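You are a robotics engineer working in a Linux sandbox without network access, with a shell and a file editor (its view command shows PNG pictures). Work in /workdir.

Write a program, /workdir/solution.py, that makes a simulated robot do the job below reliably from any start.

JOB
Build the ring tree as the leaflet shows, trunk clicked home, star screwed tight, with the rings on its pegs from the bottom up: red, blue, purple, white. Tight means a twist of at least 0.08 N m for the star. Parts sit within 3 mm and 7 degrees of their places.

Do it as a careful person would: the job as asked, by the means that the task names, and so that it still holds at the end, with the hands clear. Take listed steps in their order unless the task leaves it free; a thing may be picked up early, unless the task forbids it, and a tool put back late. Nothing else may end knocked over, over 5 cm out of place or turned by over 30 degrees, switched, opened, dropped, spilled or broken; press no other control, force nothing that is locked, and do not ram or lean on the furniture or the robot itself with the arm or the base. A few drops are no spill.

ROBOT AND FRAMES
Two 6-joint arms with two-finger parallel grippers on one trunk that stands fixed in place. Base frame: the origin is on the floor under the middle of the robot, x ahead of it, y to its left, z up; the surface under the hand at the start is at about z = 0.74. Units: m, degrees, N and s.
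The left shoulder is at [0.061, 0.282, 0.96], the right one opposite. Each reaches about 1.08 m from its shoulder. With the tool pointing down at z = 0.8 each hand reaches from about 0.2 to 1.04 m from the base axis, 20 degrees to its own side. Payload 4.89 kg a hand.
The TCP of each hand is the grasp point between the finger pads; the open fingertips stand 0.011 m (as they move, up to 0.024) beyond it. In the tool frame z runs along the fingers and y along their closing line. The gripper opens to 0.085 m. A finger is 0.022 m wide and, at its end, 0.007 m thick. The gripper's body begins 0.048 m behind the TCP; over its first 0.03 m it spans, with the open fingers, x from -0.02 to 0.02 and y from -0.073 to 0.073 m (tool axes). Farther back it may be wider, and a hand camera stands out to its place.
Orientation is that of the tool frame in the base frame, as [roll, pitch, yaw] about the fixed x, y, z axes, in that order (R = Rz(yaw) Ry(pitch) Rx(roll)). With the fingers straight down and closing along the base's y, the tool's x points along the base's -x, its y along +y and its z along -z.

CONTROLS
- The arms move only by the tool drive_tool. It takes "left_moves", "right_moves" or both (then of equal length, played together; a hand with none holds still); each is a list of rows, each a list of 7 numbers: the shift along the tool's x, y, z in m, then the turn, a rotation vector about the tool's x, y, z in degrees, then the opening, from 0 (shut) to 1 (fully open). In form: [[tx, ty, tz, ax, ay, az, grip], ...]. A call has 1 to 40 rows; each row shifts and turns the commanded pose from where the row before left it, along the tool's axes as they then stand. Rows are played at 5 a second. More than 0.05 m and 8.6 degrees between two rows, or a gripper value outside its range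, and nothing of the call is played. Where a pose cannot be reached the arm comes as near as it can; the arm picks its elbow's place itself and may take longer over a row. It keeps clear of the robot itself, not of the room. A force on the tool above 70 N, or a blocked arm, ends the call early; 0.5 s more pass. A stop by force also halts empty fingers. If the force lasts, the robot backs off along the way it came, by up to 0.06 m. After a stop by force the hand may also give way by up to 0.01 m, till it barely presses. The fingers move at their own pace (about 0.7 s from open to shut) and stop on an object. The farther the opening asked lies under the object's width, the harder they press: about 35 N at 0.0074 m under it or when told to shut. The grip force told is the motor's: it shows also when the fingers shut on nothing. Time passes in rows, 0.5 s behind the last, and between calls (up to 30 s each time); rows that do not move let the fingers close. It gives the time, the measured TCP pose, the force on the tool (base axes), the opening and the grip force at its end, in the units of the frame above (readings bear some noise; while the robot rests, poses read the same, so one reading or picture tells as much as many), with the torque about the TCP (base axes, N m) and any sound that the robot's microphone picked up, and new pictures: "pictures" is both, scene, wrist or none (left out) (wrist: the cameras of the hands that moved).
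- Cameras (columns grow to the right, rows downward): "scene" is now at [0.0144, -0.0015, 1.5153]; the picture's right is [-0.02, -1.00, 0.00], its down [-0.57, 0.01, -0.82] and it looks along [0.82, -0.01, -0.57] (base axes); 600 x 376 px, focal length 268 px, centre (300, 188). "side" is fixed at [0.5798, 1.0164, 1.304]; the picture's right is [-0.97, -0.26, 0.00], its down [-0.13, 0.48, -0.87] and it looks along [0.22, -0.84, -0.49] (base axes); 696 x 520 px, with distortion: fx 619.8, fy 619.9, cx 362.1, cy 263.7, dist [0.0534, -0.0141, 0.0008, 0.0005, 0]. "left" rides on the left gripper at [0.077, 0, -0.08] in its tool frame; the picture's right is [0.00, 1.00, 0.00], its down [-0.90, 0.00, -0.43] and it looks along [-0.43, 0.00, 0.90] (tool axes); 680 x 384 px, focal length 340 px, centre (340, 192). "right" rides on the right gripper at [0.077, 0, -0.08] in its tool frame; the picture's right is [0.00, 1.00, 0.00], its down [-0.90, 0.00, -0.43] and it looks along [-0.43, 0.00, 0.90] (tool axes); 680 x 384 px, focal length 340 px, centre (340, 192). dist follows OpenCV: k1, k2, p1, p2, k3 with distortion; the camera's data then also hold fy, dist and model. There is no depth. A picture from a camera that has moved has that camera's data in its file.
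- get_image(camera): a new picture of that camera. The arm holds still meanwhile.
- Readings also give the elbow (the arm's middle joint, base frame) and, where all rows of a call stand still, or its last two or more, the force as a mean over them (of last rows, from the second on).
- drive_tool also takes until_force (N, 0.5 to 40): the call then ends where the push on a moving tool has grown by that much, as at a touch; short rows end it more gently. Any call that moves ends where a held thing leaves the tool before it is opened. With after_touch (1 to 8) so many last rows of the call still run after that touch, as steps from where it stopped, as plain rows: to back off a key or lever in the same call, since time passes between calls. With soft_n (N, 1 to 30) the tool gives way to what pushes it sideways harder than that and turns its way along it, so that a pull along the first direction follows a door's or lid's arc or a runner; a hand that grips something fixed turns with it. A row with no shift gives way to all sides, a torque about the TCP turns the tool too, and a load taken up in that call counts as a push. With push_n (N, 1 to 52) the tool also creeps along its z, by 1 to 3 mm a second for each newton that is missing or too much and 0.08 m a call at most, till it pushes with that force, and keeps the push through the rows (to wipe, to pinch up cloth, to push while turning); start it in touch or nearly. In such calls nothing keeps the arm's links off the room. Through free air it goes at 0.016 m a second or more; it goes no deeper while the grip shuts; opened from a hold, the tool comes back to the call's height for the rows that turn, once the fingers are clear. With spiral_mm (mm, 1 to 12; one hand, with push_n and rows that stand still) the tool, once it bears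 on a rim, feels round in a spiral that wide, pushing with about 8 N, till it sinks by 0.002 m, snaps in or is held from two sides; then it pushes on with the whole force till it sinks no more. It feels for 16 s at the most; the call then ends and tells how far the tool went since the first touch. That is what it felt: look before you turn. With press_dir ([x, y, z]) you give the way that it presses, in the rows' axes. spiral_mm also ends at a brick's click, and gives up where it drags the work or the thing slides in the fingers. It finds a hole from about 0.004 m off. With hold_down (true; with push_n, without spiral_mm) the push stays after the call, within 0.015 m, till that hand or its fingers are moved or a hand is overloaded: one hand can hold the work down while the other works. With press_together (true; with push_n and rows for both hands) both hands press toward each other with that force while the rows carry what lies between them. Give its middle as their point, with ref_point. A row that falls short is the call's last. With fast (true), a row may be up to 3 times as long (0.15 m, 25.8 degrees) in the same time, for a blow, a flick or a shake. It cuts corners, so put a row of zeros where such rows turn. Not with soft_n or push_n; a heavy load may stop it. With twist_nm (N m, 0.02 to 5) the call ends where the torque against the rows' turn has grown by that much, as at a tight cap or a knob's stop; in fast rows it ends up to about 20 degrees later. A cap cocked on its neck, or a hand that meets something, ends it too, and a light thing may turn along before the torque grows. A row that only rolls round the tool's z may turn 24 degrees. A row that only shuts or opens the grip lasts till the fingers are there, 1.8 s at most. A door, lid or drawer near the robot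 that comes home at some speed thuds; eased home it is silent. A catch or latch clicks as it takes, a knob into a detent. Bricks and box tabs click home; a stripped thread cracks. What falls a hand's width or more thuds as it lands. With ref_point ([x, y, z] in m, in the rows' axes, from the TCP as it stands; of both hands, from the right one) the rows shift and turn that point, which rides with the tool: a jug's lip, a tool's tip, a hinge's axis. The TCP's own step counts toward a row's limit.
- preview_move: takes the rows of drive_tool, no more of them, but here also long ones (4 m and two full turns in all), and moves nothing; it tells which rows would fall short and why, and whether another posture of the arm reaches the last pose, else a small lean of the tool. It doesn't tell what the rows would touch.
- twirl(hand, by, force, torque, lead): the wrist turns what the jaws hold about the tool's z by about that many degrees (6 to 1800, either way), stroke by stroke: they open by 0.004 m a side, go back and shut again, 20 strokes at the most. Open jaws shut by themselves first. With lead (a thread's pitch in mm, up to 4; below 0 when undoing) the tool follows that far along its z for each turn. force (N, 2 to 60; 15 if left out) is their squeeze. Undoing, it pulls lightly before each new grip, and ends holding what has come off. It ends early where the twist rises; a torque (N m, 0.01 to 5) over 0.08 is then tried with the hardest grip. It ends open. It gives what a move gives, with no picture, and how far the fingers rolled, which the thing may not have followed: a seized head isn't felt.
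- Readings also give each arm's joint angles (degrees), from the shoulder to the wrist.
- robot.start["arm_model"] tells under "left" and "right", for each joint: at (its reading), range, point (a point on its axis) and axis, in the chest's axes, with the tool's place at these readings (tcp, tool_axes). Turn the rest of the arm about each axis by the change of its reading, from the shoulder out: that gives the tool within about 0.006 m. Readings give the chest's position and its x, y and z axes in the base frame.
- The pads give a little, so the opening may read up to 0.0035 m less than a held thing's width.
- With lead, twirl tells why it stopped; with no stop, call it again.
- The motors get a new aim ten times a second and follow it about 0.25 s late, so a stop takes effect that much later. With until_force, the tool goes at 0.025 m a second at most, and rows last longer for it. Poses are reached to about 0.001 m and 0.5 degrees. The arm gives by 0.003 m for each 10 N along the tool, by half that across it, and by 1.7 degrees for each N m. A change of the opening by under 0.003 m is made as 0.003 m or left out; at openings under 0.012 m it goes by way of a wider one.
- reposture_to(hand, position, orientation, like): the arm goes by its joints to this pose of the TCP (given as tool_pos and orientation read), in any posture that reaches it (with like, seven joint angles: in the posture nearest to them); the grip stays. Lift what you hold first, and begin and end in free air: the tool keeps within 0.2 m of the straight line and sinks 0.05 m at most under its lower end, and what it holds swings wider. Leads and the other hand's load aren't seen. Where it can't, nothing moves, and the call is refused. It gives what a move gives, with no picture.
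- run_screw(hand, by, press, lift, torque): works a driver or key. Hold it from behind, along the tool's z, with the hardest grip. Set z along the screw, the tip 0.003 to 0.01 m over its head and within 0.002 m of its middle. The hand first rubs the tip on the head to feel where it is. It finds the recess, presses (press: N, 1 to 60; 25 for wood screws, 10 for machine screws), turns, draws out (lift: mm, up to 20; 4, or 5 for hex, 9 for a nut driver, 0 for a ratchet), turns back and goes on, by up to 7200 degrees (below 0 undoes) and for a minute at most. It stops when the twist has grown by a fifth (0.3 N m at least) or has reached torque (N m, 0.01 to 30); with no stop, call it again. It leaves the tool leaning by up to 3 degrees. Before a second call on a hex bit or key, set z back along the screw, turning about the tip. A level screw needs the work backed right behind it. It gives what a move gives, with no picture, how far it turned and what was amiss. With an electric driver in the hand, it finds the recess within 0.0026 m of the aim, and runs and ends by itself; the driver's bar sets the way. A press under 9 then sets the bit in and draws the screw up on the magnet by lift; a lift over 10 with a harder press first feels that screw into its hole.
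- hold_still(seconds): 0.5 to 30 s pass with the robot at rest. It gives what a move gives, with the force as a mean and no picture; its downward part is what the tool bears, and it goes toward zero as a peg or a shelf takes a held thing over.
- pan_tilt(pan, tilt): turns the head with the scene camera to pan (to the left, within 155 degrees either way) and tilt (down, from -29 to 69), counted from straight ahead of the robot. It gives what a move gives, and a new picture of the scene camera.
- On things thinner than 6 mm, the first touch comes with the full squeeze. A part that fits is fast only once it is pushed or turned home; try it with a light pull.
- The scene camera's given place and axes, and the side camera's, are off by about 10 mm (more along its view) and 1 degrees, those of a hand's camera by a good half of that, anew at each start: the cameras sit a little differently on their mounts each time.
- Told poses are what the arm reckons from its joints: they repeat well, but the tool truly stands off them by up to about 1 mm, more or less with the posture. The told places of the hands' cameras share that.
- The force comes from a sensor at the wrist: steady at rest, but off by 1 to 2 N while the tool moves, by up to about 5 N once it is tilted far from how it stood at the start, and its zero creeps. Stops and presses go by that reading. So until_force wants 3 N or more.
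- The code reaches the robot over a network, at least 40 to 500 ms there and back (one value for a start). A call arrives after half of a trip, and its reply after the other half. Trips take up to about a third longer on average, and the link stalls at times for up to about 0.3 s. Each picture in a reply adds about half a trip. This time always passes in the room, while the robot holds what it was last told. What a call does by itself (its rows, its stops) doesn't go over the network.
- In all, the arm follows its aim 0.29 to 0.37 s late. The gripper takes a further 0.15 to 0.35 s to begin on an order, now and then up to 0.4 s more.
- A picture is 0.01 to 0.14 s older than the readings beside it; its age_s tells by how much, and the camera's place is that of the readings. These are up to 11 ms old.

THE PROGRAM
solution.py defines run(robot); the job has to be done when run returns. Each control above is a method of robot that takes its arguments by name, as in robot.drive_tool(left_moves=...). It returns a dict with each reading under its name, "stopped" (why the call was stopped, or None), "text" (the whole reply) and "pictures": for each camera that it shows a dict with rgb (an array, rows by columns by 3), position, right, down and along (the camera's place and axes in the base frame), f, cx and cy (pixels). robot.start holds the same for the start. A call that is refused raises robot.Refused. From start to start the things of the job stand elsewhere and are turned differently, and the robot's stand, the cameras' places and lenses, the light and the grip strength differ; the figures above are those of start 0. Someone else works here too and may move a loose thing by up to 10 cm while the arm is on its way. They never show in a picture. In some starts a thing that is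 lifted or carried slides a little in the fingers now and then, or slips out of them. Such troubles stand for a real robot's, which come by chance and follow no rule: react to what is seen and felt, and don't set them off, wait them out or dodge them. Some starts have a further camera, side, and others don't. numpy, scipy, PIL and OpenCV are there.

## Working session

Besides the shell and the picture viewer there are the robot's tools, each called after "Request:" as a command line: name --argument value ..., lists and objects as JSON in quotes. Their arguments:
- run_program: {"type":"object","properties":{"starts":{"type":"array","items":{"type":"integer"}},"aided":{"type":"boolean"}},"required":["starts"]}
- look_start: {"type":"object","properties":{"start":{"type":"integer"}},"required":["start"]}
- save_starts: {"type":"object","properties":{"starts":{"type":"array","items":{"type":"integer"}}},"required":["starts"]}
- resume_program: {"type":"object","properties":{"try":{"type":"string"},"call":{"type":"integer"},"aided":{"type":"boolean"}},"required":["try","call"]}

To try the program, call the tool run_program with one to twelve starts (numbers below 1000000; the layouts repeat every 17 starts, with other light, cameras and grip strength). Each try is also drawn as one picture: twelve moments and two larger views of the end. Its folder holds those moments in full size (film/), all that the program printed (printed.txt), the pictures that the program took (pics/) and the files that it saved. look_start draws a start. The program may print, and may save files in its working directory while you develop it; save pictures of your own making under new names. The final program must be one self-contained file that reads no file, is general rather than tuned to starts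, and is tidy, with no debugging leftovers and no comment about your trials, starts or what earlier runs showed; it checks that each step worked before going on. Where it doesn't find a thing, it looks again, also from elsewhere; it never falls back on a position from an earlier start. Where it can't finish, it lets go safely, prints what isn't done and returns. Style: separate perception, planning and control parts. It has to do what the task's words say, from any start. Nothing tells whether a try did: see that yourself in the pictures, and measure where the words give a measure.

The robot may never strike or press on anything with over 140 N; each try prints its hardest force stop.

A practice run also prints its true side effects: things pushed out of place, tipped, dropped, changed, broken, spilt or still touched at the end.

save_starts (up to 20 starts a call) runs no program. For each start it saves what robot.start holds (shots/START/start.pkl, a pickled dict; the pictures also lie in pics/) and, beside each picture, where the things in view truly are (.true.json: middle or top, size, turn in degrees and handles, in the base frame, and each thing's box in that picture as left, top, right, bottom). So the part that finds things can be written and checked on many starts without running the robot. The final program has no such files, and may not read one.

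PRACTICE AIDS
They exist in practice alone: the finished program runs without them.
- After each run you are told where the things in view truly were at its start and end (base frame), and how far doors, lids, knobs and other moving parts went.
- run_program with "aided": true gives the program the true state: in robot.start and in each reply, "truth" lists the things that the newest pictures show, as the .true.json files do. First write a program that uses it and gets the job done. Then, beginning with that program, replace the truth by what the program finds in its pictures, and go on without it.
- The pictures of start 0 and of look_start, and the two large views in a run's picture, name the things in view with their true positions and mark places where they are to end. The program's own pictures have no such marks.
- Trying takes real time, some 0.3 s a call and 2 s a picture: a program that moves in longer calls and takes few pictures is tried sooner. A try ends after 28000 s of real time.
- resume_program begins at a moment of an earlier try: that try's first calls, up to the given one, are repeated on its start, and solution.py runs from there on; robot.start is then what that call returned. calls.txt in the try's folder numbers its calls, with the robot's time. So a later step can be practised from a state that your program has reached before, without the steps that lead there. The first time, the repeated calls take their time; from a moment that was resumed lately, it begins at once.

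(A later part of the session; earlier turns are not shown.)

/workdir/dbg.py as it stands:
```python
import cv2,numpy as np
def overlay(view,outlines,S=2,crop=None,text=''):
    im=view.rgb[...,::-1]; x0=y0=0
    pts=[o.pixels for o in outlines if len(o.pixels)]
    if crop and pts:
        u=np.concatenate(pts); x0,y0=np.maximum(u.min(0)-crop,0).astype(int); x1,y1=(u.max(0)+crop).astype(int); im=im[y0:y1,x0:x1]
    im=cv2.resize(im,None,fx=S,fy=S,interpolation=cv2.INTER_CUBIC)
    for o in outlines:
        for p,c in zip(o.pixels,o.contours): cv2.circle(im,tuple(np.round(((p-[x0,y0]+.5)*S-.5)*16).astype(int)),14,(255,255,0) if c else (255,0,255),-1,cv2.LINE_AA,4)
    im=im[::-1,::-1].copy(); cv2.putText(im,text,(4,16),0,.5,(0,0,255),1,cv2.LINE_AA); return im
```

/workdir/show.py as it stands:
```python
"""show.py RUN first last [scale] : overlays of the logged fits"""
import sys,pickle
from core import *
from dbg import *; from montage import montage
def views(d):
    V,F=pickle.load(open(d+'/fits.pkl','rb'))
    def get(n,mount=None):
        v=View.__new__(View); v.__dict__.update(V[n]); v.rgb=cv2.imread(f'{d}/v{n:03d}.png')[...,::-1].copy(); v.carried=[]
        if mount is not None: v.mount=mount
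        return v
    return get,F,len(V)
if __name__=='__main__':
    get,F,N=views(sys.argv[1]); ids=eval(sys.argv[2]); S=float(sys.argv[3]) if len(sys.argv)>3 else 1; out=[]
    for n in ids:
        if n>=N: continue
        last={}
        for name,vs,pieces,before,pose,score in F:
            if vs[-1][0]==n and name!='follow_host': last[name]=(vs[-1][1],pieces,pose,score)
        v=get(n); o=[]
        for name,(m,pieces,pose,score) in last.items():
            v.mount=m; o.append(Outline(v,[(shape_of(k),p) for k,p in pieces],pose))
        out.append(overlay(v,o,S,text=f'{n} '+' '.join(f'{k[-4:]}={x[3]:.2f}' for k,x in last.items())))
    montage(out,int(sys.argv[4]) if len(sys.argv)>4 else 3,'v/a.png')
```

```bash
cd /workdir; cat src/p5_control.py src/p7_job.py
```

```text
# ======================================================================================
# 4. Control
# ======================================================================================

class Trouble(Exception):
    """A step didn't work out."""


class Hand:
    """Moves one arm, and keeps track of where it was told to be."""

    MOST_ROWS = 40

    def __init__(self, robot, side):
        self.robot, self.side = robot, side
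        self.reply = robot.start
        self.mount = NOMINAL_MOUNT
        self.reading_error = np.zeros(3)
        self.pose = self.measured_pose
        self.opening = self.width
        self.sounds = []

    @property
    def measured_pose(self):
        rotation = Rotation.from_euler("xyz", self.reply[self.side + "_orientation"], degrees=True)
        return make_pose(self.reply[self.side + "_tool_pos"] - self.reading_error, rotation.as_matrix())

    @property
    def height(self):
        return self.measured_pose[2, 3]

    @property
    def width(self):
        return self.reply[self.side + "_width"]

    @property
    def force(self):
        return np.array(self.reply[self.side + "_ft_force"])

    @property
    def torque(self):
        return np.array(self.reply[self.side + "_ft_torque"])

    @property
    def joints(self):
        return np.delete(self.reply[self.side + "_joint angles"], 2)

    def play(self, poses, **options):
        """Drives the tool through the poses, one to a row; tells why it was stopped, if it was."""
        for first in range(0, len(poses), self.MOST_ROWS):
            rows, pose = [], self.pose
            for following in poses[first:first + self.MOST_ROWS]:
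                step, pose = inverse(pose) @ following, following
                swing = Rotation.from_matrix(step[:3, :3]).as_rotvec(degrees=True)
                rows.append([*map(float, step[:3, 3]), *map(float, swing), min(1.0, self.opening / FULL_OPENING)])
            try:
                self.reply = self.robot.drive_tool(**{self.side + "_moves": rows}, **options)
            except self.robot.Refused as refusal:
                raise Trouble(f"a move of the {self.side} hand was refused: {refusal}") from refusal
            stopped, self.pose = self.reply["stopped"], pose
            self.sounds += str(self.reply.get("heard") or "").replace(",", " ").split()
            if distance(pose, self.measured_pose) > 0.025 and "push_n" not in options:
                stopped = stopped or "the arm fell short"
            if stopped or "push_n" in options or "soft_n" in options:
                self.pose = self.measured_pose
            if stopped:
                return stopped
        return None

    @staticmethod
    def _eased(pose_at, stride):
        """Poses along a curve that start and end gently, with no row longer than the stride."""
        for count in itertools.count(3):
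            poses = [pose_at(share * share * (3 - 2 * share)) for share in np.linspace(0, 1, count + 1)]
            if all(distance(a, b) < stride and angle_between(a, b) < 8 for a, b in zip(poses, poses[1:])):
                return poses[1:]

    def _sweep(self, poses):
        stopped = self.play(poses + poses[-1:])
        if stopped:
            raise Trouble(f"a move of the {self.side} hand was stopped: {stopped}")
        if distance(self.pose, self.measured_pose) > 0.002:
            self.pose = self.measured_pose

    def travel(self, postures, stride):
        """Passes through the postures in free air."""
        poses = []
        for a, b in zip(postures, postures[1:]):
            poses += self._eased(lambda share: arm_at(self.side, a + share * (b - a))[0], stride)
        self._sweep(poses)

    def slide(self, goal, stride=0.02):
        """Goes in a straight line through free air."""
        self._sweep(self._eased(lambda share: between(self.pose, goal, share), stride))

    def feel(self, goal, force, crawl=0.0, stride=0.01, **options):
        """Goes in a straight line, the last stretch at a crawl; tells whether it met that much force."""
        length = max(distance(self.pose, goal), angle_between(self.pose, goal) / 400, 1e-4)
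        crawl = min(crawl, length)
        marks = np.r_[np.linspace(0, length - crawl, 1 + math.ceil((length - crawl) / stride))[1:],
                      np.linspace(length - crawl, length, 1 + math.ceil(crawl / 0.0012))[1:]]
        poses = [between(self.pose, goal, mark / length) for mark in marks]
        return bool(self.play(poses, until_force=force, **options))

    def weigh(self, pose):
        """Takes a small step, rests, and gives the mean force there."""
        self.play([pose] * 4)
        return self.force

    def press(self, force, seconds, **options):
        """Pushes straight down with that force."""
        down = [float(value) for value in -self.pose[2, :3]]
        self.play([self.pose] * round(5 * seconds), push_n=force, press_dir=down, **options)

    def spin(self, centre, degrees, stride, **options):
        """Turns the tool clockwise round a vertical axis; tells why it was stopped, if it was."""
        angles = np.linspace(0, degrees, 1 + math.ceil(abs(degrees) / stride))[1:]
        poses = [shift(*centre) @ turn("z", -angle) @ shift(*-centre) @ self.pose for angle in angles]
        return self.play(poses, **options)

    def roll_to(self, angle):
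        """How far the tool, pointing down, turns clockwise till the wrist stands that far past its middle."""
        return angle + SIDES[self.side] * self.joints[5]

    def grip(self, opening):
        self.opening = max(0.0, opening)
        self.play([self.pose] * 2)

    def look(self):
        """Takes a picture. The camera's place tells the tool's pose more steadily than the readings do."""
        view = View(self.robot.get_image(camera=self.side)["pictures"][self.side], self.width, self.mount)
        self.reading_error = self.reply[self.side + "_tool_pos"] - view.tool[:3, 3]
        self.pose = view.tool
        return view


# ======================================================================================
# 6. The job
# ======================================================================================

class Job:
    """Works through the leaflet, and gets back on track after trouble."""

    MOST_TRIES = 18

    def __init__(self, robot):
        self.bench = Bench(robot)
        self.scene = self.bench.scene
        self.done = set()

    def build(self):
        self.bench.first_survey()
        self.persist(self.prepare)
        for _ in range(3):
            for step in STEPS:
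                if step not in self.done:
                    self.persist(self.advance, step)
                    self.done.add(step)
                    self.scene.failures.clear()
            self.persist(self.inspect)
            if len(self.done) == len(STEPS):
                return
        raise Trouble("parts don't stay on the tree")

    def persist(self, action, *arguments):
        """Repeats an action till it tells that it is done, and looks things over anew after each trouble."""
        unsure, reason = False, "it took too many moves"
        for _ in range(self.MOST_TRIES):
            try:
                if unsure:
                    self.bench.free_hands()
                    self.bench.survey()
                unsure = False
                if action(*arguments):
                    return
            except Trouble as trouble:
                unsure, reason = not isinstance(trouble, Moved), str(trouble)
        raise Trouble(reason)

    def prepare(self):
        """Makes one move toward having the base and all parts where the hands can work; tells when they are."""
        base, site = self.scene.tree[0], self.scene.site()
        if site is None:
            raise Trouble("there is no place to build the tree")
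        plan = self.scene.timely_move(site)
        if plan is None and distance(site, base.pose) < 0.001:
            base.pose = site
            return True
        plan = plan or self.scene.direct(base, Seat("base", site))
        if plan is None:
            raise Trouble("the base can't be brought within reach")
        self.bench.carry_out(plan)
        return False

    def advance(self, step):
        """Makes one move toward a step; tells when it is done."""
        if not self.scene.has(step):
            plan = self.scene.plan(step)
            if plan is None:
                self.bench.doubted = self.scene.parts_for(step)
                raise Trouble(f"no {step.name} was found within reach")
            self.bench.carry_out(plan)
            if plan.seat.host is None:
                return False
        if step.kind == "trunk":
            self.bench.click_trunk()
        if step.kind == "star":
            self.bench.tighten_star()
        return True

    def inspect(self):
        """Looks whether the rings and the star are still on the tree, and takes back the steps of any that aren't."""
        bench, tree = self.bench, self.scene.tree
        views = list(bench.views_round(tree[1].middle, 0.34))
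        if views:
            bench.look_at_tree(views)
        lost = [part for part in tree if part.kind in ("ring", "star") and not bench.view_showing(part, views)]
        if lost:
            self.scene.tree = [part for part in tree if part not in lost]
            self.done = {step for step in self.done if self.scene.has(step)}
            bench.survey()
        return True


def run(robot):
    job = Job(robot)
    try:
        job.build()
        print("The ring tree is built, its trunk clicked home and its star tight.")
    except Trouble as trouble:
        print(f"Stopped because {trouble}. Not done:", "; ".join(str(step) for step in STEPS if step not in job.done))
    finally:
        job.bench.withdraw()
```

```bash
cd /workdir; sed -n 1,300p src/p6_bench.py
```

```text
# ======================================================================================
# 5. Skills: looking, picking, placing, pressing and screwing
# ======================================================================================

SURVEY = {"left": [(0.66, 0.5, 30), (0.89, 0.5, 42), (0.89, 0.24, 42), (0.66, 0.24, 30)],
          "right": [(0.66, 0.02, 30), (0.89, 0.02, 42), (0.89, -0.24, 42), (0.66, -0.24, 30)]}
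TABLE_BOX = (0.44, -0.5, TABLE_Z + 0.002), (1.16, 0.8, TABLE_Z + 0.08)
TOUCH = 6.0
PRESENT = 0.33
TIGHT_TWIST, MOST_STROKES = 0.24, 20


class Moved(Trouble):
    """A part was found, but not as the plan had it."""


@dataclass
class Load:
    """A part in a hand, how it is held by now, and where it is bound."""
    hand: Hand
    part: Part
    grasp: Grasp
    seat: Seat

    @property
    def pose(self):
        return self.hand.pose @ inverse(self.grasp.pose)

    @property
    def points(self):
        return apply(inverse(self.grasp.pose), thinned(self.part.shape.skin, 0.006))

    @property
    def held(self):
        return self.grasp.width - 0.005 < self.hand.width < self.grasp.width + 0.003


class Bench:
    """The two hands, what is known of the parts, and the moves that keep that knowledge fresh."""

    def __init__(self, robot):
        self.hands = {side: Hand(robot, side) for side in SIDES}
        self.scene = Scene([], [], on_table(1.2, 0), None)
        self.load = None
        self.doubted = []
        self.swings = itertools.cycle((0, 30, -30))

    def things(self, *without):
        carried = [self.load.part] if self.load else []
        parts = [part for part in self.scene.tree + self.scene.loose if part not in (*without, *carried)]
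        return as_things([*parts, Part("leaflet", self.scene.leaflet @ turn("y", LEAFLET_LEAN))])

    def space(self, hand, seat=None):
        return self.scene.space(hand.side, self.load and self.load.part, seat, self.hands[other_side(hand.side)].joints)

    # ---- getting about

    def go(self, hand, goal, space=None):
        """Takes a hand through free air to a pose."""
        start, end = joints_for(hand.side, hand.pose, 3 * LEEWAY), joints_for(hand.side, goal, LEEWAY)
        points = self.load.points if self.load and self.load.hand is hand else None
        path = end is not None and (space or self.space(hand)).route(
            hand.joints if start is None else start, end, max(hand.opening, hand.width), points)
        if not path:
            raise Trouble(f"no free way for the {hand.side} hand")
        hand.travel(path, 0.045 if points is None else 0.035)

    def park(self, hand):
        if np.abs(hand.joints - parked(hand.side)).max() > 3:
            self.go(hand, arm_at(hand.side, parked(hand.side))[0])

    def use(self, side):
        """The hand on that side, once the other is out of its way."""
        self.park(self.hands[other_side(side)])
        return self.hands[side]

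    def view_of(self, side, target, reach, slants, azimuths, headroom=0.05, unhidden=False):
        """A picture of a place, with open fingers unless they hold something; None if that hand can't get one."""
        hand = self.use(side)
        space = self.space(hand)
        space.floor += headroom
        tools = viewpoints(space, hand.mount, target, reach, slants, azimuths, self.load and self.load.points)
        tools = [tool for tool in tools if not unhidden or space.sees((tool @ hand.mount)[:3, 3], target)]
        if not tools:
            return None
        if not self.load and space.gap(hand.joints, FULL_OPENING) > TIGHT:
            hand.opening = FULL_OPENING
        self.go(hand, tools[0], space)
        return self.look_at_load() if self.load else hand.look()

    def views_round(self, target, reach, side=None, unhidden=False):
        """Up to three pictures of a place from different directions, by that hand or else the nearer one first."""
        def views(side):
            for swing in (0, 50, -50, 100, -100, 150, -150)[:7 if unhidden else 3]:
                azimuths = bearing(target - arm_origin(side)) + swing + np.array([0, -15, 15])
                yield self.view_of(side, target, reach, [45, 35, 55, 25], azimuths, unhidden=unhidden)

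        side = side or ("left" if target[1] > 0 else "right")
        return itertools.islice(filter(None, itertools.chain(views(side), views(other_side(side)))), 3)

    # ---- looking the table over

    def overview(self, side, swing):
        views = [self.view_of(side, (x, y, TABLE_Z), 0.37, [slant, slant + 10, slant - 10],
                              [swing, swing - 30, swing + 30] if self.scene.tree else [swing], 0.09)
                 for x, y, slant in SURVEY[side]]
        return [view for view in views if view]

    def calibrate(self, side, views):
        """Finds the camera's place on a hand, from the views so far and from two close ones of the base."""
        hand, base = self.hands[side], self.scene.tree[0]
        facing = bearing(base.middle - arm_origin(side))
        for slants, swings in (([25, 35, 50, 60], (-30, -15)), ([55, 45], (30, 15))):
            view = self.view_of(side, base.middle, 0.24, slants, [facing + swing for swing in swings])
            views += [view] if view else []
        seen = [(view, found[0].pose) for view in views for found in [sightings(view, ["base"])] if found]
        if seen:
            hand.mount, _ = calibrate_on_base(*zip(*seen))
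        for view in views:
            view.mount = hand.mount

    def first_survey(self):
        """Finds the base, the leaflet and the parts, and calibrates the hands' cameras on the way."""
        scene, views = self.scene, {side: [] for side in SIDES}
        for swing in itertools.islice(self.swings, 3):
            for side in SIDES:
                views[side] += self.overview(side, swing)
                self.hands[side].mount = calibrate_on_fingers(views[side])
            self.take_stock(views["left"] + views["right"])
            leaflet = find_leaflet(views["left"] + views["right"], scene.loose) if scene.loose else None
            if scene.tree and leaflet is not None:
                break
        if not (scene.tree and scene.loose):
            raise Trouble("the kit isn't in sight")
        behind = skins(scene.tree + scene.loose)[:, 0].max() + 0.03
        scene.leaflet = on_table(behind, scene.tree[0].middle[1]) if leaflet is None else leaflet
        for side in ("right", "left"):
            self.calibrate(side, views[side])
        self.take_stock(views["left"] + views["right"])
        if scene.missing():
            self.survey()
        self.check_colours()
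        scene.area = ConvexHull(skins(scene.tree + scene.loose)[:, :2])

    def take_stock(self, views):
        parts = find_parts(views, KIT, self.things(*self.scene.tree, *self.scene.loose))
        self.scene.tree = [part for part in parts if part.kind == "base"]
        self.scene.loose = [part for part in parts if part.kind != "base"]
        self.read_colours(views)

    def read_colours(self, views):
        for ring in (part for part in self.scene.loose if part.kind == "ring"):
            votes = sum(band_votes(view, ring.pose, self.things(ring)) for view in views if view.shows(ring.middle))
            ring.colour_votes = ring.colour_votes / 2 + votes
        self.scene.name_rings()

    def recolour(self, view, part):
        """Takes in what a close view tells of a part's colour; tells whether that has changed its name."""
        name = part.name
        if part.kind == "ring":
            part.colour_votes = part.colour_votes + 3 * band_votes(view, part.pose, self.things(part))
            self.scene.name_rings()
        return part.name != name

    def check_colours(self):
        """Takes close views of each loose ring whose colour isn't sure."""
        for part in self.scene.loose:
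            views = self.views_round(part.middle, 0.2, unhidden=True)
            while part.colour_unsure and (view := next(views, None)):
                self.recolour(view, part)

    def survey(self):
        """Looks the table over again, twice if a part stays missing, and finds the tree and the loose parts anew."""
        scene, views = self.scene, []
        for swing in itertools.islice(self.swings, 2):
            views += self.overview("left", swing) + self.overview("right", swing)
            self.move_tree(find_tree(views, scene.tree))
            scene.loose = [part for part in scene.loose if part not in self.doubted]
            scene.loose = [confirm(views, replace(part, score=1.0), self.things(part)) for part in scene.loose]
            scene.loose = [part for part in scene.loose if part.score > GOOD_SCORE or self.view_showing(part, [])]
            self.hunt(views, *TABLE_BOX)
            if scene.missing():
                foot = scene.tree[0].pose[:3, 3]
                views += self.views_round(foot + 0.1 * UP, 0.32)
                self.hunt(views, foot - (0.14, 0.14, 0), foot + (0.14, 0.14, 0.28))
            scene.loose += find_parts(views, scene.missing(), self.things(), scene.tree + scene.loose)
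            self.read_colours(views)
            if not scene.missing():
                break
        self.check_colours()

    def hunt(self, views, low, high):
        """Finds missing parts where the views show something unknown within a box, and adds close views of each."""
        for paint in LOOKALIKES:
            dead_ends = []
            while len(dead_ends) < 2 and (kinds := [kind for kind in self.scene.missing() if paint_of(kind) == paint]):
                things = self.things()
                clouds = [cloud for cloud in stray_clouds(views, paint, things, low, high)
                          if all(np.linalg.norm(cloud.mean(axis=0) - spot) > 0.03 for spot in dead_ends)]
                if not clouds:
                    break
                close = list(self.views_round(clouds[0].mean(axis=0), 0.26, unhidden=True))
                views += close
                part = close and identify(views, close, kinds, clouds[0], things)
                if part and could_rest(part, self.scene.tree + self.scene.loose):
                    self.scene.loose.append(part)
                else:
                    dead_ends.append(clouds[0].mean(axis=0))

    def move_tree(self, fit):
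        if fit.score < 0.8 * PRESENT:
            raise Trouble("the tree isn't where it was")
        change = fit.pose @ inverse(self.scene.tree[0].pose)
        for part in self.scene.tree:
            part.pose = change @ part.pose

    def look_at_tree(self, views, host=None):
        """Corrects the tree's pose, and that of a bough within its play; tells whether the views show enough for it."""
        fit = follow_tree(views, self.scene.tree, self.things(*self.scene.tree))
        if fit.edges >= 30:
            self.move_tree(fit)
        if host and host.kind in BOUGH_LENGTHS:
            host.pose = follow_bough(views, host, self.things(host)).pose
        return fit.edges >= 30

    def view_showing(self, part, views, side=None):
        """A view that bears out a part's pose: one of those given, or else a new one from near by; or None."""
        for view in itertools.chain(views, self.views_round(part.middle, 0.22, side)):
            if presence(view, part.kind, part.pose, self.things(part)) > PRESENT:
                return view
        return None

    # ---- picking up

    def pick(self, plan):
        hand, part, grasp = self.use(plan.side), plan.part, plan.grasp
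        hand.opening = grasp.opening
        self.go(hand, plan.approach)
        self.look_before_grasp(hand.look(), part)
        above, goal = hand.pose, part.pose @ plan.twin @ grasp.pose
        try:
            if all(hand.feel(goal, TOUCH, 0.004) and distance(hand.pose, goal) > 0.002 for _ in range(2)):
                raise Trouble(f"something is in the way to the {part.name}")
            view = hand.look()
            if presence(view, part.kind, part.pose, self.things(part)) < 0.6 * GOOD_SCORE:
                raise Trouble(f"the {part.name} isn't between the fingers")
            if self.recolour(view, part):
                raise Moved(f"the ring is a {part.name}")
            held_at = centred(inverse(part.pose @ plan.twin) @ hand.pose, grasp.pose)
            load = Load(hand, part, replace(grasp, pose=held_at), plan.seat)
            hand.grip(grasp.width - 0.01)
            if not load.held:
                hand.grip(grasp.opening)
                raise Trouble(f"the fingers missed the {part.name}")
            self.load = load
        finally:
            hand.slide(above)

    def drag(self, plan):
        """Pinches a part and draws it over the table."""
        hand, part, grasp = self.use(plan.side), plan.part, plan.grasp
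        hand.opening = grasp.opening
        self.go(hand, plan.approach)
        above, goal = hand.look().tool, part.pose @ grasp.pose
        if all(hand.feel(goal, TOUCH, 0.004) and distance(hand.pose, goal) > 0.004 for _ in range(2)):
            hand.slide(above)
            raise Trouble(f"something is in the way to the {part.name}")
        hand.grip(grasp.width - 0.022)
        if hand.width > max(0.004, hand.opening + 0.002):
            hand.feel(raised(plan.seat.pose @ grasp.pose, 0.002), 2 * TOUCH, stride=0.005)
            part.pose = hand.pose @ inverse(grasp.pose)
        hand.grip(grasp.opening)
        self.back_off(hand)

    def look_before_grasp(self, view, part):
        fit = locate(view, part.kind, part.pose, 0.008, (0,), self.things(part))
        if fit.score < PRESENT:
            raise Trouble(f"the {part.name} isn't where it was")
        strayed = np.linalg.norm(apply(fit.pose, part.shape.skin) - part.skin, axis=1).max()
        part.pose = fit.pose
        if self.recolour(view, part) or strayed > 0.006:
            raise Moved(f"the {part.name} isn't as the plan had it")

    # ---- putting down

    def look_at_load(self):
        """Takes a picture and finds the held part in it."""
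        load = self.load
        view = load.hand.look()
        if not load.held:
            raise Trouble(f"the {load.part.name} slipped out")
        fit = follow_load(view, load.part.kind, load.pose, self.things())
        if fit.good:
            load.grasp = replace(load.grasp, pose=inverse(fit.pose) @ view.tool)
        view.carried = [(load.part.shape, load.pose)]
        return view

    def line_up(self, seat, turned):
```

```bash
cd /workdir; sed -n 300,560p src/p6_bench.py; cat dev_log.py
```

```text
    def line_up(self, seat, turned):
        """Brings the held part right over its seat."""
        load, hand = self.load, self.load.hand

        def over_seat(height):
            return raised(seat.pose @ turned @ load.grasp.pose, height)

        if seat.kind == "trunk" and seat.host:
            facing = bearing(over_seat(0)[:3, 2])
            view = self.view_of(hand.side, seat.host.middle, 0.26, [45, 35, 55], [facing, facing - 25, facing + 25], 0)
            if view:
                self.look_at_tree([view])
        self.go(hand, over_seat(seat.entry + STAGING))
        views = []
        for leeway in (1, 1, 1, 1.3, 1.6, 2):
            views.append(self.look_at_load())
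            if seat.host and not self.look_at_tree(views[:1] + views[1:][-1:], seat.host) and len(views) == 1:
                self.look_past_load(over_seat(seat.entry + STAGING))
            goal = over_seat(seat.entry + HOVER)
            if self.space(hand, seat).gap_along(over_seat(0), goal, load.grasp.opening, LEEWAY, GRAZING) < GRAZING:
                raise Trouble(f"the {load.part.name} can't be put down the way it is held")
            miss = distance(load.pose, goal @ inverse(load.grasp.pose))
            if max(miss / 0.0009, angle_between(hand.pose, goal) / 0.8) < leeway * (1 if seat.host else 3):
                return
            hand.slide(goal, 0.012)
        raise Trouble(f"the {load.part.name} won't line up")

    def look_past_load(self, staging):
        """Looks at the tree from both sides of a pose from which the held part hides it."""
        hand, views = self.load.hand, []
        for aside in (staging @ shift(y=0.055), staging @ shift(y=-0.055)):
            if self.space(hand).gap_at(aside, hand.width, self.load.points) >= ROOMY:
                self.go(hand, aside)
                views.append(self.look_at_load())
        if views:
            self.look_at_tree(views)
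        self.go(hand, staging)

    def thread(self, seat, turned):
        """Steps a held bough over the trunk's end, too gently to tilt it in the fingers; tells if it got over.

        The chamfer pushes it toward the middle. The flat end doesn't, and then it is tried a little to each side.
        """
        hand = self.load.hand
        start = raised(seat.pose @ turned @ self.load.grasp.pose, seat.entry - STUD_LENGTH + 0.002)
        asides = [0.0018 * sign * seat.pose[:3, axis] for axis in (0, 1) for sign in (1, -1)]
        idle, highest = hand.weigh(hand.pose), 0.0
        hand.feel(start, TOUCH, stride=0.0012)
        for _ in range(60):
            push = hand.weigh(raised(hand.pose, -0.0012)) - idle
            if push[2] < 2.8:
                if hand.height < start[2, 3] - 0.009:
                    return True
                continue
            highest = max(highest, hand.height)
            if np.linalg.norm(push[:2]) > 1 or hand.height < highest - 0.0012:
                hand.slide(shift(*apply(turn("z", bearing(push)), (0.0009, 0, 0.002))) @ hand.pose)
            elif asides:
                hand.slide(shift(*asides.pop(0)) @ start)
            else:
                break
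        return False

    def lower(self, seat, turned):
        """Lowers the held part onto its seat, giving way sideways and feeling for the way in; tells if it got there."""
        load, hand = self.load, self.load.hand
        floor, stalls = (seat.pose @ turned @ load.grasp.pose)[2, 3], 0
        yielding = {"soft_n": 2} if seat.host else {}
        push = 6 if np.linalg.norm(load.grasp.pose[:2, 3]) > 0.035 else 9
        for _ in range(16):
            before = hand.height - floor
            if stalls == 0:
                crawl = before > seat.entry - 0.012 or before < 0.02
                depth = min(before + 0.001 if crawl else before - 0.005, 0.034 if crawl else 0.09)
                hand.feel(raised(hand.pose, -depth), TOUCH, stride=0.0012 if crawl else 0.0024, **yielding)
            else:
                hand.press(push, 2, **yielding if stalls == 1 else {"spiral_mm": 4})
            left = hand.height - floor
            if not load.held:
                raise Trouble(f"the {load.part.name} slipped out")
            stalls = 0 if before - left > 0.002 else stalls + 1
            seated = stalls > bool(seat.host) and left < 0.007 and not seat.screws
            if left < 0.0028 or seated:
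                return True
            if stalls > 2 * bool(seat.host):
                break
        return False

    def lift_off(self, seat, turned):
        """Draws the held part back up, gently, till it is clear of its seat."""
        hand = self.load.hand
        clear = (seat.pose @ turned @ self.load.grasp.pose)[2, 3] + seat.entry + HOVER
        for _ in range(6):
            if hand.height < clear:
                hand.feel(raised(hand.pose, min(0.09, clear + 0.003 - hand.height)), 10, stride=0.0024, soft_n=2)

    def release(self):
        """Opens the fingers and draws the hand back. The part counts as on the tree once it is seen on its seat."""
        load, self.load = self.load, None
        part, hand, seat = load.part, load.hand, load.seat
        part.pose = min((seat.pose @ turned for turned in seat.turns), key=lambda pose: angle_between(pose, load.pose))
        hand.grip(load.grasp.opening)
        self.back_off(hand)
        if seat.host:
            view = self.view_showing(part, [hand.look()], hand.side)
            if not view:
                raise Trouble(f"the {part.name} isn't on its seat")
            self.scene.loose.remove(part)
            self.scene.tree.append(part)
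            part.pose = part.pose if seat.screws else seat.pose
            self.look_at_tree([view], part)

    def back_off(self, hand):
        way = self.space(hand).way_out(hand.pose, hand.opening, LEEWAY, least=0.0005)
        hand.slide(way[0] if way else raised(hand.pose, 0.07))

    def put(self, seat, turned):
        """Puts the held part on a seat."""
        self.load.seat = seat
        for _ in range(2):
            self.line_up(seat, turned)
            if (not seat.threads or self.thread(seat, turned)) and self.lower(seat, turned):
                if seat.screws:
                    self.screw_stroke(self.load.hand, self.load.pose[:3, 3])
                return self.release()
            self.lift_off(seat, turned)
        raise Trouble(f"the {self.load.part.name} won't go down")

    def carry_out(self, plan):
        """Moves a part; till that has worked, its pose is doubted and the hold counts as failed."""
        hold, self.doubted = (plan.side, plan.grasp), [plan.part]
        self.scene.failures[hold] += 1
        if plan.drags:
            self.drag(plan)
        else:
            self.pick(plan)
            self.put(plan.seat, plan.turned)
            self.scene.failures[hold] -= 1
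        if plan.drags or plan.seat.tips:
            self.survey()
        self.doubted = []

    # ---- after trouble

    def free_hands(self):
        """Brings both hands into free air, with nothing in them."""
        load = self.load
        if load and not load.held:
            if load.seat.host and np.linalg.norm((load.pose - load.seat.pose)[:2, 3]) < 0.03:
                with suppress(Trouble):
                    self.release()
            else:
                self.load = None
                load.hand.grip(load.grasp.opening)
        for hand in self.hands.values():
            if self.space(hand).gap(hand.joints, hand.opening) < ROOMY:
                self.back_off(hand)
        if self.load:
            self.set_aside()

    def set_aside(self):
        """Puts the held part on a free spot of the table."""
        load, scene = self.load, self.scene
        self.look_at_load()
        space = self.space(load.hand)
        kind = load.part.kind
        for height, rest in itertools.product((0, 0.006), (lying(kind), laid(kind, load.pose))):
            for pose in itertools.islice(scene.free_places(load.part, rest, scene.tree), 80):
                seat = Seat(kind, raised(pose, height))
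                placing = plan_place(space, seat, load.grasp)
                if placing:
                    return self.put(seat, placing[1])
        raise Trouble(f"there is no place to put the {load.part.name} down")

    def withdraw(self):
        """Lets go of anything held, where need be on whatever lies under it, and takes both hands clear."""
        with suppress(Trouble):
            self.free_hands()
        with suppress(Trouble):
            if self.load:
                load, self.load = self.load, None
                load.hand.feel(raised(load.hand.pose, TABLE_Z - apply(load.hand.pose, load.points)[:, 2].min()), TOUCH)
                load.hand.grip(load.grasp.opening)
                self.back_off(load.hand)
        for hand in self.hands.values():
            with suppress(Trouble):
                self.park(hand)

    # ---- the trunk and the star

    def hover_over_trunk(self, tools, opening):
        """Takes the hand that gets there best to over one of the poses, given in the trunk's frame."""
        trunk, options = self.scene.tree[1], []
        for side, tool in itertools.product(SIDES, tools):
            joints = joints_for(side, raised(trunk.pose @ tool, 0.03), LEEWAY)
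            if joints is not None and self.scene.space(side).gap(joints, opening) > TIGHT:
                options.append((strain(joints), side, tool))
        if not options:
            raise Trouble("the top of the trunk is out of reach")
        _, side, tool = min(options, key=lambda option: option[0])
        hand = self.use(side)
        hand.opening = opening
        self.go(hand, raised(trunk.pose @ tool, 0.03))
        self.look_at_tree([hand.look()])
        return hand, trunk.pose @ tool

    def click_trunk(self):
        """Presses the trunk down with shut fingers, harder and harder, till it snaps into the socket."""
        if any("snap" in hand.sounds for hand in self.hands.values()):
            return
        top = shift(z=TRUNK_LENGTH + STUD_LENGTH + fingertip(0))
        hand, tool = self.hover_over_trunk([top @ aim(yaw, 0) for yaw in range(0, 360, 15)], 0.0)
        hand.slide(raised(tool, 0.01))
        if hand.feel(raised(tool, -0.004), 4, 0.014):
            for force in (20, 30, 40, 48, 52):
                if "snap" not in hand.sounds:
                    hand.press(force, 2)
        hand.slide(raised(tool, 0.03))
        if "snap" not in hand.sounds:
            raise Trouble("the trunk didn't click")

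    @staticmethod
    def screw_stroke(hand, centre):
        """Turns the held star clockwise by up to half a turn; tells whether it has come tight."""
        idle = hand.torque[2]
        if hand.roll_to(90) < 5 or not hand.spin(centre, hand.roll_to(90), 5, push_n=4, twist_nm=0.1):
            return False
        for _ in range(20):
            hand.spin(centre, 1.5, 1)
            if hand.torque[2] - idle > TIGHT_TWIST:
                return True
        return False

    def tighten_star(self):
        """Screws the star down, half a turn at a time, till the twist shows that it is tight."""
        trunk, star = self.scene.tree[1], next(part for part in self.scene.tree if part.kind == "star")
        grasp, opening = STEPS[-1].seat(self.scene.tree).grasps[0], 0.07
        hand, tool = self.hover_over_trunk(
            [inverse(trunk.pose) @ star.pose @ twin @ grasp.pose for twin in symmetries("star")], opening)
        centre = tool[:3, 3]
        try:
            for _ in range(MOST_STROKES):
                hand.slide(tool, 0.008)
                hand.grip(0)
                if abs(hand.width - grasp.width) > 0.003:
                    raise Trouble("the fingers missed the star")
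                tight = self.screw_stroke(hand, centre)
                star.pose = make_pose(star.pose[:3, 3], (hand.pose @ inverse(grasp.pose))[:3, :3])
                if tight:
                    star.pose[:3, 3] = apply(trunk.pose, (0, 0, TRUNK_LENGTH + 0.001))
                    return
                hand.grip(opening)
                hand.pose = hand.measured_pose
                hand.spin(centre, -180, 23)
                tool = shift(*centre) @ aim(bearing(-hand.pose[:3, 0]), 0)
            raise Trouble("the star won't come tight")
        finally:
            hand.grip(opening)
            self.back_off(hand)


# ---- development hooks
import pickle as _pk, time as _time, traceback as _tb
_LOG = open("log.txt", "w", buffering=1)
_VIEWS, _FITS, _T = [], [], [0.0]
np.set_printoptions(precision=4, suppress=True, linewidth=200)
def say(*a): print("%6.1f" % _T[0], *a, file=_LOG)
def _delta(a, b):
    return "d(mm)=%s r=%s" % (((b[:3, 3] - a[:3, 3]) * 1000).round(1), Rotation.from_matrix(b[:3, :3] @ a[:3, :3].T).as_rotvec(degrees=True).round(1))
_look = Hand.look
def _look2(self):
    before = self.pose; v = _look(self); v.number = len(_VIEWS); v.truth = _LAST[0].get('truth')
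    _VIEWS.append({k: x for k, x in v.__dict__.items() if k != "rgb"}); cv2.imwrite("v%03d.png" % v.number, v.rgb[..., ::-1])
    say("   look", self.side[0], "v%d" % v.number, "call", _CALLS[0], _delta(before, v.tool), "re", (self.reading_error * 1000).round(1), "w", self.width)
    return v
Hand.look = _look2
_CALLS, _LAST = [0], [None]
_init = Hand.__init__
class _Counting:
    def __init__(s, r): s.r = r
    def __getattr__(s, n):
        a = getattr(s.r, n)
        if n in ("drive_tool", "get_image", "hold_still", "twirl", "pan_tilt"):
            def f(**k):
                _CALLS[0] += 1
                _LAST[0] = a(**k)
                return _LAST[0]
            return f
        return a
def _init2(self, robot, side): _init(self, _Counting(robot), side)
Hand.__init__ = _init2
_play = Hand.play
def _play2(self, poses, **o):
    goal = poses[-1]; r = _play(self, poses, **o); _T[0] = self.reply["time_s"]
    extra = {k: v for k, v in self.reply.items() if not k.startswith(("left", "right", "chest", "head")) and k not in ("time_s", "text", "pictures", "stopped", "truth", "taken", "stops so far") and not k.startswith("stopped in") and v}
    if r or o or extra or len(poses) == 2:
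        say("   play", self.side[0], len(poses), {k: v for k, v in o.items() if k != "press_dir"}, "stop:", r and r.replace("stopped in ", "").replace("the force on the tool changed by as much as was asked", "TOUCH").split(";")[0], "off", ((self.measured_pose - goal)[:3, 3] * 1000).round(1), "z %.4f" % (self.height - TABLE_Z), "F", self.force.round(1), "Tz %.3f" % self.torque[2], "j6 %.0f" % self.joints[5], "w", self.width, extra or "")
    return r
Hand.play = _play2
def _wrap_fit(name, pose_of, kinds_of):
    f = globals()[name]
    def g(*a, **k):
        views = a[0] if isinstance(a[0], list) else [a[0]]
        before = pose_of(a).copy(); fit = f(*a, **k)
        if _QUIET[0] == 0:
            pieces = kinds_of(a, before)
            say("  ", name, pieces[0][0], "v", [v.number for v in views], "sc %.2f sn %.2f n %d" % (fit.score, fit.snug, fit.edges), _delta(before, fit.pose))
            _FITS.append((name, [(v.number, v.mount) for v in views], pieces, before, fit.pose, fit.score))
        return fit
    globals()[name] = g
_QUIET = [0]
_sightings = sightings
def sightings(*a, **k):
    _QUIET[0] += 1
    try: return _sightings(*a, **k)
    finally: _QUIET[0] -= 1
_wrap_fit("locate", lambda a: a[2], lambda a, b: [(a[1], np.eye(4))])
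_wrap_fit("follow_load", lambda a: a[2], lambda a, b: [(a[1], np.eye(4))])
_wrap_fit("follow_tree", lambda a: a[1][0].pose, lambda a, b: [(p.kind, inverse(b) @ p.pose) for p in a[1]])
_wrap_fit("follow_bough", lambda a: a[1].pose, lambda a, b: [(a[1].kind, np.eye(4))])
_find_parts = find_parts
def find_parts(views, *a, **k):
    r = _find_parts(views, *a, **k)
    if r: say("FOUND v", [v.number for v in views], len(r), "; ".join("%s %.3f %.3f s%.2f" % (p.kind, *p.middle[:2], p.score) + (" %s" % p.colour_votes.round(0) if p.kind == "ring" else "") for p in r))
    return r
_identify = identify
def identify(views, close, kinds, cloud, others):
    r = _identify(views, close, kinds, cloud, others)
    T = [t for v in close for t in v.truth or [] if r and r.kind.split()[-1] in t['name']]
    t = min(T, key=lambda t: np.linalg.norm(r.middle - t['centre']), default=None)
    say("HUNT", kinds, "at", cloud.mean(axis=0).round(3), "v", [v.number for v in close], r and (r.kind, r.middle.round(3), "lean %.0f" % lean(r.pose)), t and ("err", ((r.middle - t['centre']) * 1000).round(), t['tilt']))
    return r
_fit_stray = fit_stray
def fit_stray(views, kind, cloud, others):
    fit = _fit_stray(views, kind, cloud, others)
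    say("   stray", kind, "sc %.2f sn %.2f share %.2f" % (fit.score, fit.snug, fit.share))
    for v in views: _FITS.append(("stray", [(v.number, v.mount)], [(kind, np.eye(4))], fit.pose, fit.pose, fit.score))
    return fit
_survey = Bench.survey
def _survey2(self):
    keep_state(self, "s%03d" % _CALLS[0]); say("SURVEY call", _CALLS[0], "doubted", [p.name for p in self.doubted]); _survey(self); say("SURVEYED missing", dict(self.scene.missing()))
Bench.survey = _survey2
_pick = Bench.pick
def _pick2(self, plan):
    g = plan.grasp
    keep_state(self, "s%03d" % _CALLS[0])
    say("PICK", plan.part.name, plan.part.middle[:2].round(3), plan.side, "tilt", round(180 - lean(g.pose)), "cam", "low" if g.pose[2, 0] <= 1e-6 else "high", "at", g.pose[:3, 3].round(3), "cost %.1f" % plan.cost, "to", plan.seat.host.kind if plan.seat.host else plan.seat.pose[:2, 3].round(3), "call", _CALLS[0])
    return _pick(self, plan)
Bench.pick = _pick2
_drag = Bench.drag
def _drag2(self, plan):
    tool = plan.part.pose @ plan.grasp.pose
    keep_state(self, "s%03d" % _CALLS[0])
    say("DRAG", plan.part.name, plan.part.middle.round(3), plan.side, "tilt", round(180 - lean(tool)), "az", round(bearing(tool[:3, 2])), "w %.3f" % plan.grasp.width, "cost %.1f" % plan.cost, "by", (plan.seat.pose - plan.part.pose)[:2, 3].round(3), "call", _CALLS[0])
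    return _drag(self, plan)
Bench.drag = _drag2
_tinit = Trouble.__init__
def _tinit2(self, *a):
    Exception.__init__(self, *a); say("TROUBLE", *a)
Trouble.__init__ = _tinit2
def _save(bench=None):
    _pk.dump((_VIEWS, _FITS), open("fits.pkl", "wb"))
def keep_state(bench, name):
    s = bench.scene
    _pk.dump(dict(tree=[(p.kind, p.pose, p.colour, p.colour_votes, p.score) for p in s.tree], loose=[(p.kind, p.pose, p.colour, p.colour_votes, p.score) for p in s.loose], leaflet=s.leaflet, area=s.area.points, mounts={k: h.mount for k, h in bench.hands.items()}, sounds={k: h.sounds for k, h in bench.hands.items()}, calls=_CALLS[0]), open(name + ".pkl", "wb"))
def load_state(bench, path):
    d, s = _pk.load(open(path, "rb")), bench.scene
    s.tree, s.loose = ([Part(k, p, sc, v, c) for k, p, c, v, sc in d[n]] for n in ("tree", "loose"))
    s.leaflet, s.area = d["leaflet"], ConvexHull(d["area"])
    for k, h in bench.hands.items(): h.mount, h.sounds = d["mounts"][k], d["sounds"][k]
    _CALLS[0] = d["calls"]

_presence = presence
def presence(view, kind, pose, others=()):
    r = _presence(view, kind, pose, others)
    say("   presence", kind, "v%d" % view.number, "%.2f" % r, band_votes(view, pose, others).round(1) if kind == "ring" else "")
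    return r
_run = run
def run(robot):
    t0 = _time.process_time()
    try:
        _run(robot)
    except Exception:
        say(_tb.format_exc()); print("CRASH")
    say("END cpu %.0f calls %d" % (_time.process_time() - t0, _CALLS[0]))
    _save()
```

```bash
cd /workdir; grep -n "" runs/028_start57/log.txt | awk -F: '{print}' | sed -n '/1030\./,/1075\./p' | cut -c1-220 | head -60; cat t17.py t29.py; ls runs/028_start57 | grep -v "^v" | head -80
```

```text
"""offline stray finder: t17.py RUN state views kind"""
import sys,pickle,time
from show import *
np.set_printoptions(precision=3,suppress=True,linewidth=160)
def state(d,name):
    s=pickle.load(open(f'{d}/{name}.pkl','rb'))
    tree,loose=([Part(k,p,sc,v,c) for k,p,c,v,sc in s[n]] for n in ('tree','loose'))
    return Scene(tree,loose,s['leaflet'],ConvexHull(s['area'])),s
if __name__=='__main__':
    d='runs/'+sys.argv[1]; get,F,N=views(d); sc,s=state(d,sys.argv[2]); V=[get(n) for n in eval(sys.argv[3])]; kinds=sys.argv[4].split(',')
    known=[p for p in sc.tree+sc.loose if p.kind not in kinds]
    out=[]
    for kind in kinds:
        things=as_things(known)+[(shape_of('leaflet'),sc.leaflet@turn('y',LEAFLET_LEAN))]
        t=time.time()
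        C=stray_clouds(V,paint_of(kind),things,np.r_[sc.area.min_bound-.12,TABLE_Z+.002],np.r_[sc.area.max_bound+.12,TABLE_Z+.07])
        print('t',time.time()-t,[(len(c),c.mean(0),np.ptp(c,axis=0)) for c in C[:3]]); t=time.time()
        c=C[0]; near=sorted([v for v in V if v.shows(c.mean(0))],key=lambda v:np.linalg.norm(v.project(c.mean(0))-v.centre))[:3]
        f=fit_stray(near,kind,c,things); print(kind,'t',time.time()-t,f.score,f.snug,f.share,Part(kind,f.pose).middle,lean(f.pose))
        known.append(Part(kind,f.pose))
        out+=[overlay(v,[Outline(v,alone(kind),f.pose,things)],1.6,40) for v in near]
    montage(out,3,'v/a.png')
from t17 import *
d='runs/027_start38'; get,F,N=views(d); sc,s=state(d,'s116')
base=sc.tree[0].pose; pieces=[(p.shape,inverse(base)@p.pose) for p in sc.tree]
new=[f for f in F if f[0]=='follow_tree' and f[1][-1][0]==40][0][4]
out=[overlay(get(n),[Outline(get(n),pieces,base),Outline(get(n),pieces,new)],1) for n in (35,36)]
montage(out,2,'v/a.png')
for n in (35,36):
    j=joints_for('left',get(n).tool,20); tool,links=arm_at('left',j); P=sc.tree[1].skin
    import core; core.AMPLE=1
    print([round(gap_to_links(P,0,links[k:k+1],LINK_RADII[k:k+1]),4) for k in range(6)])
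calls.txt
film
film.png
fits.pkl
log.txt
pics
printed.txt
s027.pkl
s050.pkl
s068.pkl
s102.pkl
s107.pkl
s131.pkl
s145.pkl
s160.pkl
s178.pkl
s204.pkl
s219.pkl
s234.pkl
s250.pkl
s277.pkl
s291.pkl
s305.pkl
s321.pkl
s347.pkl
s361.pkl
s377.pkl
s394.pkl
s420.pkl
s434.pkl
s538.pkl
s584.pkl
s601.pkl
s618.pkl
s636.pkl
s654.pkl
s672.pkl
s690.pkl
s708.pkl
s726.pkl
s744.pkl
s762.pkl
s780.pkl
s798.pkl
s816.pkl
s834.pkl
s852.pkl
s870.pkl
s888.pkl
solution.py
```

```bash
cd /workdir; awk '$1>=1010 && $1<=1075' runs/028_start57/log.txt | cut -c1-240 | head -60; cat show.py; sed -n 415,445p runs/028_start57/calls.txt | cut -c1-260
```

```text
1014.0    play l 11 {'until_force': 6.0} stop: None off [ 0.5 -0.3  0.3] z 0.0319 F [-0.5 -0.1  0.3] Tz 0.030 j6 -6 w 0.0504 
1014.0    look l v118 call 381 d(mm)=[ 0.2 -0.3  0.2] r=[-0.  -0.1  0.1] re [1.1 0.1 0.7] w 0.0504
1014.0    presence bead v118 0.50 
1016.3    play l 2 {} stop: None off [0.  0.1 0. ] z 0.0319 F [-0.8 -0.2  0.2] Tz 0.030 j6 -6 w 0.0312 
1023.4    look l v119 call 385 d(mm)=[ 1.1  0.2 -0.5] r=[-0.  -0.  -0.4] re [0.9 0.5 0.8] w 0.0312
1023.4    follow_load bead v [119] sc 0.67 sn 0.51 n 78 d(mm)=[-0.  -0.  -0.1] r=[0. 0. 0.]
1023.4    follow_tree base v [119] sc 0.64 sn 0.44 n 159 d(mm)=[ 0.2 -0.1  0.1] r=[-0.  0.  0.]
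1026.3    look l v120 call 387 d(mm)=[0.2 0.3 0.2] r=[-0.1  0.   0.1] re [0.9 0.1 0.6] w 0.0312
1026.3    follow_load bead v [120] sc 0.57 sn 0.43 n 78 d(mm)=[ 0. -0.  0.] r=[0. 0. 0.]
1026.3    follow_tree base v [119, 120] sc 0.65 sn 0.44 n 159 d(mm)=[-0.   0.1  0.1] r=[-0. -0.  0.]
1033.7    play l 29 {'until_force': 6.0, 'soft_n': 2} stop: row 27 (left hand): TOUCH off [0.8 0.  7.4] z 0.2697 F [-1.  -0.6  0.4] Tz 0.030 j6 0 w 0.0312 
1035.0    play l 13 {'until_force': 6.0, 'soft_n': 2} stop: row 3 (left hand): TOUCH off [ 0.   0.  30.4] z 0.2695 F [-0.1 -0.6  0.5] Tz 0.030 j6 0 w 0.0312 
1037.8    play l 10 {'push_n': 9, 'soft_n': 2} stop: None off [ -0.4  -0.1 -23.8] z 0.2457 F [-2.  -0.4  1.1] Tz 0.040 j6 0 w 0.0312 
1040.9    play l 11 {'until_force': 6.0, 'soft_n': 2} stop: None off [0.4 0.2 0.8] z 0.2339 F [-4.4 -1.1  1.9] Tz 0.060 j6 0 w 0.0307 
1043.0    play l 2 {} stop: None off [-0.2  0.1  0. ] z 0.2339 F [-1.4 -0.8 -0.5] Tz 0.060 j6 0 w 0.0499 
1045.2    look l v121 call 394 d(mm)=[ 0.2 -0.  -1.1] r=[-0.1  0.1 -0. ] re [1.1 0.3 0.4] w 0.0499
1045.2    presence bead v121 0.82 
1045.2    follow_tree base v [121] sc 0.71 sn 0.43 n 136 d(mm)=[-0.2 -0.1  0. ] r=[-0.  -0.   0.1]
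1045.2 PICK top bough [0.778 0.375] left tilt 0 cam low at [-0.012  0.     0.026] cost 0.5 to trunk call 394
1050.0    look l v122 call 396 d(mm)=[ 0.5 -0.   0.1] r=[-0.2 -0.2  0.1] re [1.  0.8 0.7] w 0.0468
1050.0    locate top bough v [122] sc 0.92 sn 0.95 n 45 d(mm)=[ 0.4 -0.6 -0.3] r=[-0.   0.   0.6]
1054.8    play l 11 {'until_force': 6.0} stop: None off [-0.1  0.   0.4] z 0.0265 F [-0.7 -1.   0.6] Tz 0.030 j6 33 w 0.0468 
1054.8    look l v123 call 398 d(mm)=[-0.3  0.4  0.1] r=[ 0.2 -0.  -0.1] re [1.2 0.4 1. ] w 0.0468
1054.8    presence top bough v123 0.83 
1057.0    play l 2 {} stop: None off [-0.1  0.   0.2] z 0.0264 F [-1.2 -0.8  0.7] Tz 0.030 j6 33 w 0.0299 
1065.1    play l 24 {} stop: None off [-0.2 -0.4 -0.3] z 0.3274 F [-1.8 -0.3  0.2] Tz 0.000 j6 -74 w 0.0299 {'heard': 'thud, thud'}
1065.1    look l v124 call 402 d(mm)=[ 0.2 -0.1  0.2] r=[-0.2 -0.2 -0.2] re [0.8 0.2 0.5] w 0.0299
1065.1    follow_load top bough v [124] sc 0.69 sn 0.63 n 110 d(mm)=[ 0.4 -1.5 -3.5] r=[-7.4 -1.6 -0. ]
1065.1    follow_tree base v [124] sc 0.54 sn 0.35 n 123 d(mm)=[-4.4 -5.4  0. ] r=[0.  0.  3.7]
1068.3    look l v125 call 404 d(mm)=[-0.9  0.5  0.2] r=[ 0.2  0.1 -0.1] re [ 1.2 -0.1  0.5] w 0.0299
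1068.3    follow_load top bough v [125] sc 0.61 sn 0.50 n 110 d(mm)=[-0.  0. -0.] r=[-0. -0. -0.]
1068.3    follow_tree base v [124, 125] sc 0.47 sn 0.34 n 132 d(mm)=[-0.2  0.1  0. ] r=[ 0. -0. -0.]
1071.2    look l v126 call 406 d(mm)=[ 0.6 -0.3 -0.2] r=[ 0.2  0.1 -0.1] re [1.1 0.1 0.4] w 0.0299
1071.2    follow_load top bough v [126] sc 0.67 sn 0.52 n 110 d(mm)=[-0.  0. -0.] r=[-0. -0. -0.]
1071.2    follow_tree base v [124, 126] sc 0.49 sn 0.35 n 130 d(mm)=[0.1 0.  0. ] r=[ 0.  0. -0.]
"""show.py RUN first last [scale] : overlays of the logged fits"""
import sys,pickle
from core import *
from dbg import *; from montage import montage
def views(d):
    V,F=pickle.load(open(d+'/fits.pkl','rb'))
    def get(n,mount=None):
        v=View.__new__(View); v.__dict__.update(V[n]); v.rgb=cv2.imread(f'{d}/v{n:03d}.png')[...,::-1].copy(); v.carried=[]
        if mount is not None: v.mount=mount
        return v
    return get,F,len(V)
if __name__=='__main__':
    get,F,N=views(sys.argv[1]); ids=eval(sys.argv[2]); S=float(sys.argv[3]) if len(sys.argv)>3 else 1; out=[]
    for n in ids:
        if n>=N: continue
        last={}
        for name,vs,pieces,before,pose,score in F:
            if vs[-1][0]==n and name!='follow_host': last[name]=(vs[-1][1],pieces,pose,score)
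        v=get(n); o=[]
        for name,(m,pieces,pose,score) in last.items():
            v.mount=m; o.append(Outline(v,[(shape_of(k),p) for k,p in pieces],pose))
        out.append(overlay(v,o,S,text=f'{n} '+' '.join(f'{k[-4:]}={x[3]:.2f}' for k,x in last.items())))
    montage(out,int(sys.argv[4]) if len(sys.argv)>4 else 3,'v/a.png')
415 1090.5 s drive_tool
416 1092.2 s drive_tool
417 1094.0 s drive_tool
418 1095.9 s drive_tool
419 1098.2 s drive_tool
420 1098.4 s get_image
421 1103.9 s drive_tool
422 1109.7 s drive_tool
423 1110.0 s get_image
424 1114.5 s drive_tool
425 1114.7 s get_image
426 1116.7 s drive_tool
427 1118.9 s drive_tool
428 1125.5 s drive_tool
429 1125.7 s get_image
430 1128.2 s drive_tool
431 1128.4 s get_image
432 1132.1 s drive_tool
433 1134.0 s drive_tool
434 1136.2 s drive_tool
435 1141.5 s drive_tool
436 1148.4 s drive_tool
437 1148.6 s get_image
438 1153.1 s drive_tool
439 1153.3 s get_image
440 1155.4 s drive_tool
441 1157.6 s drive_tool
442 1163.0 s drive_tool
443 1163.2 s get_image
444 1166.0 s drive_tool
445 1166.3 s get_image
```

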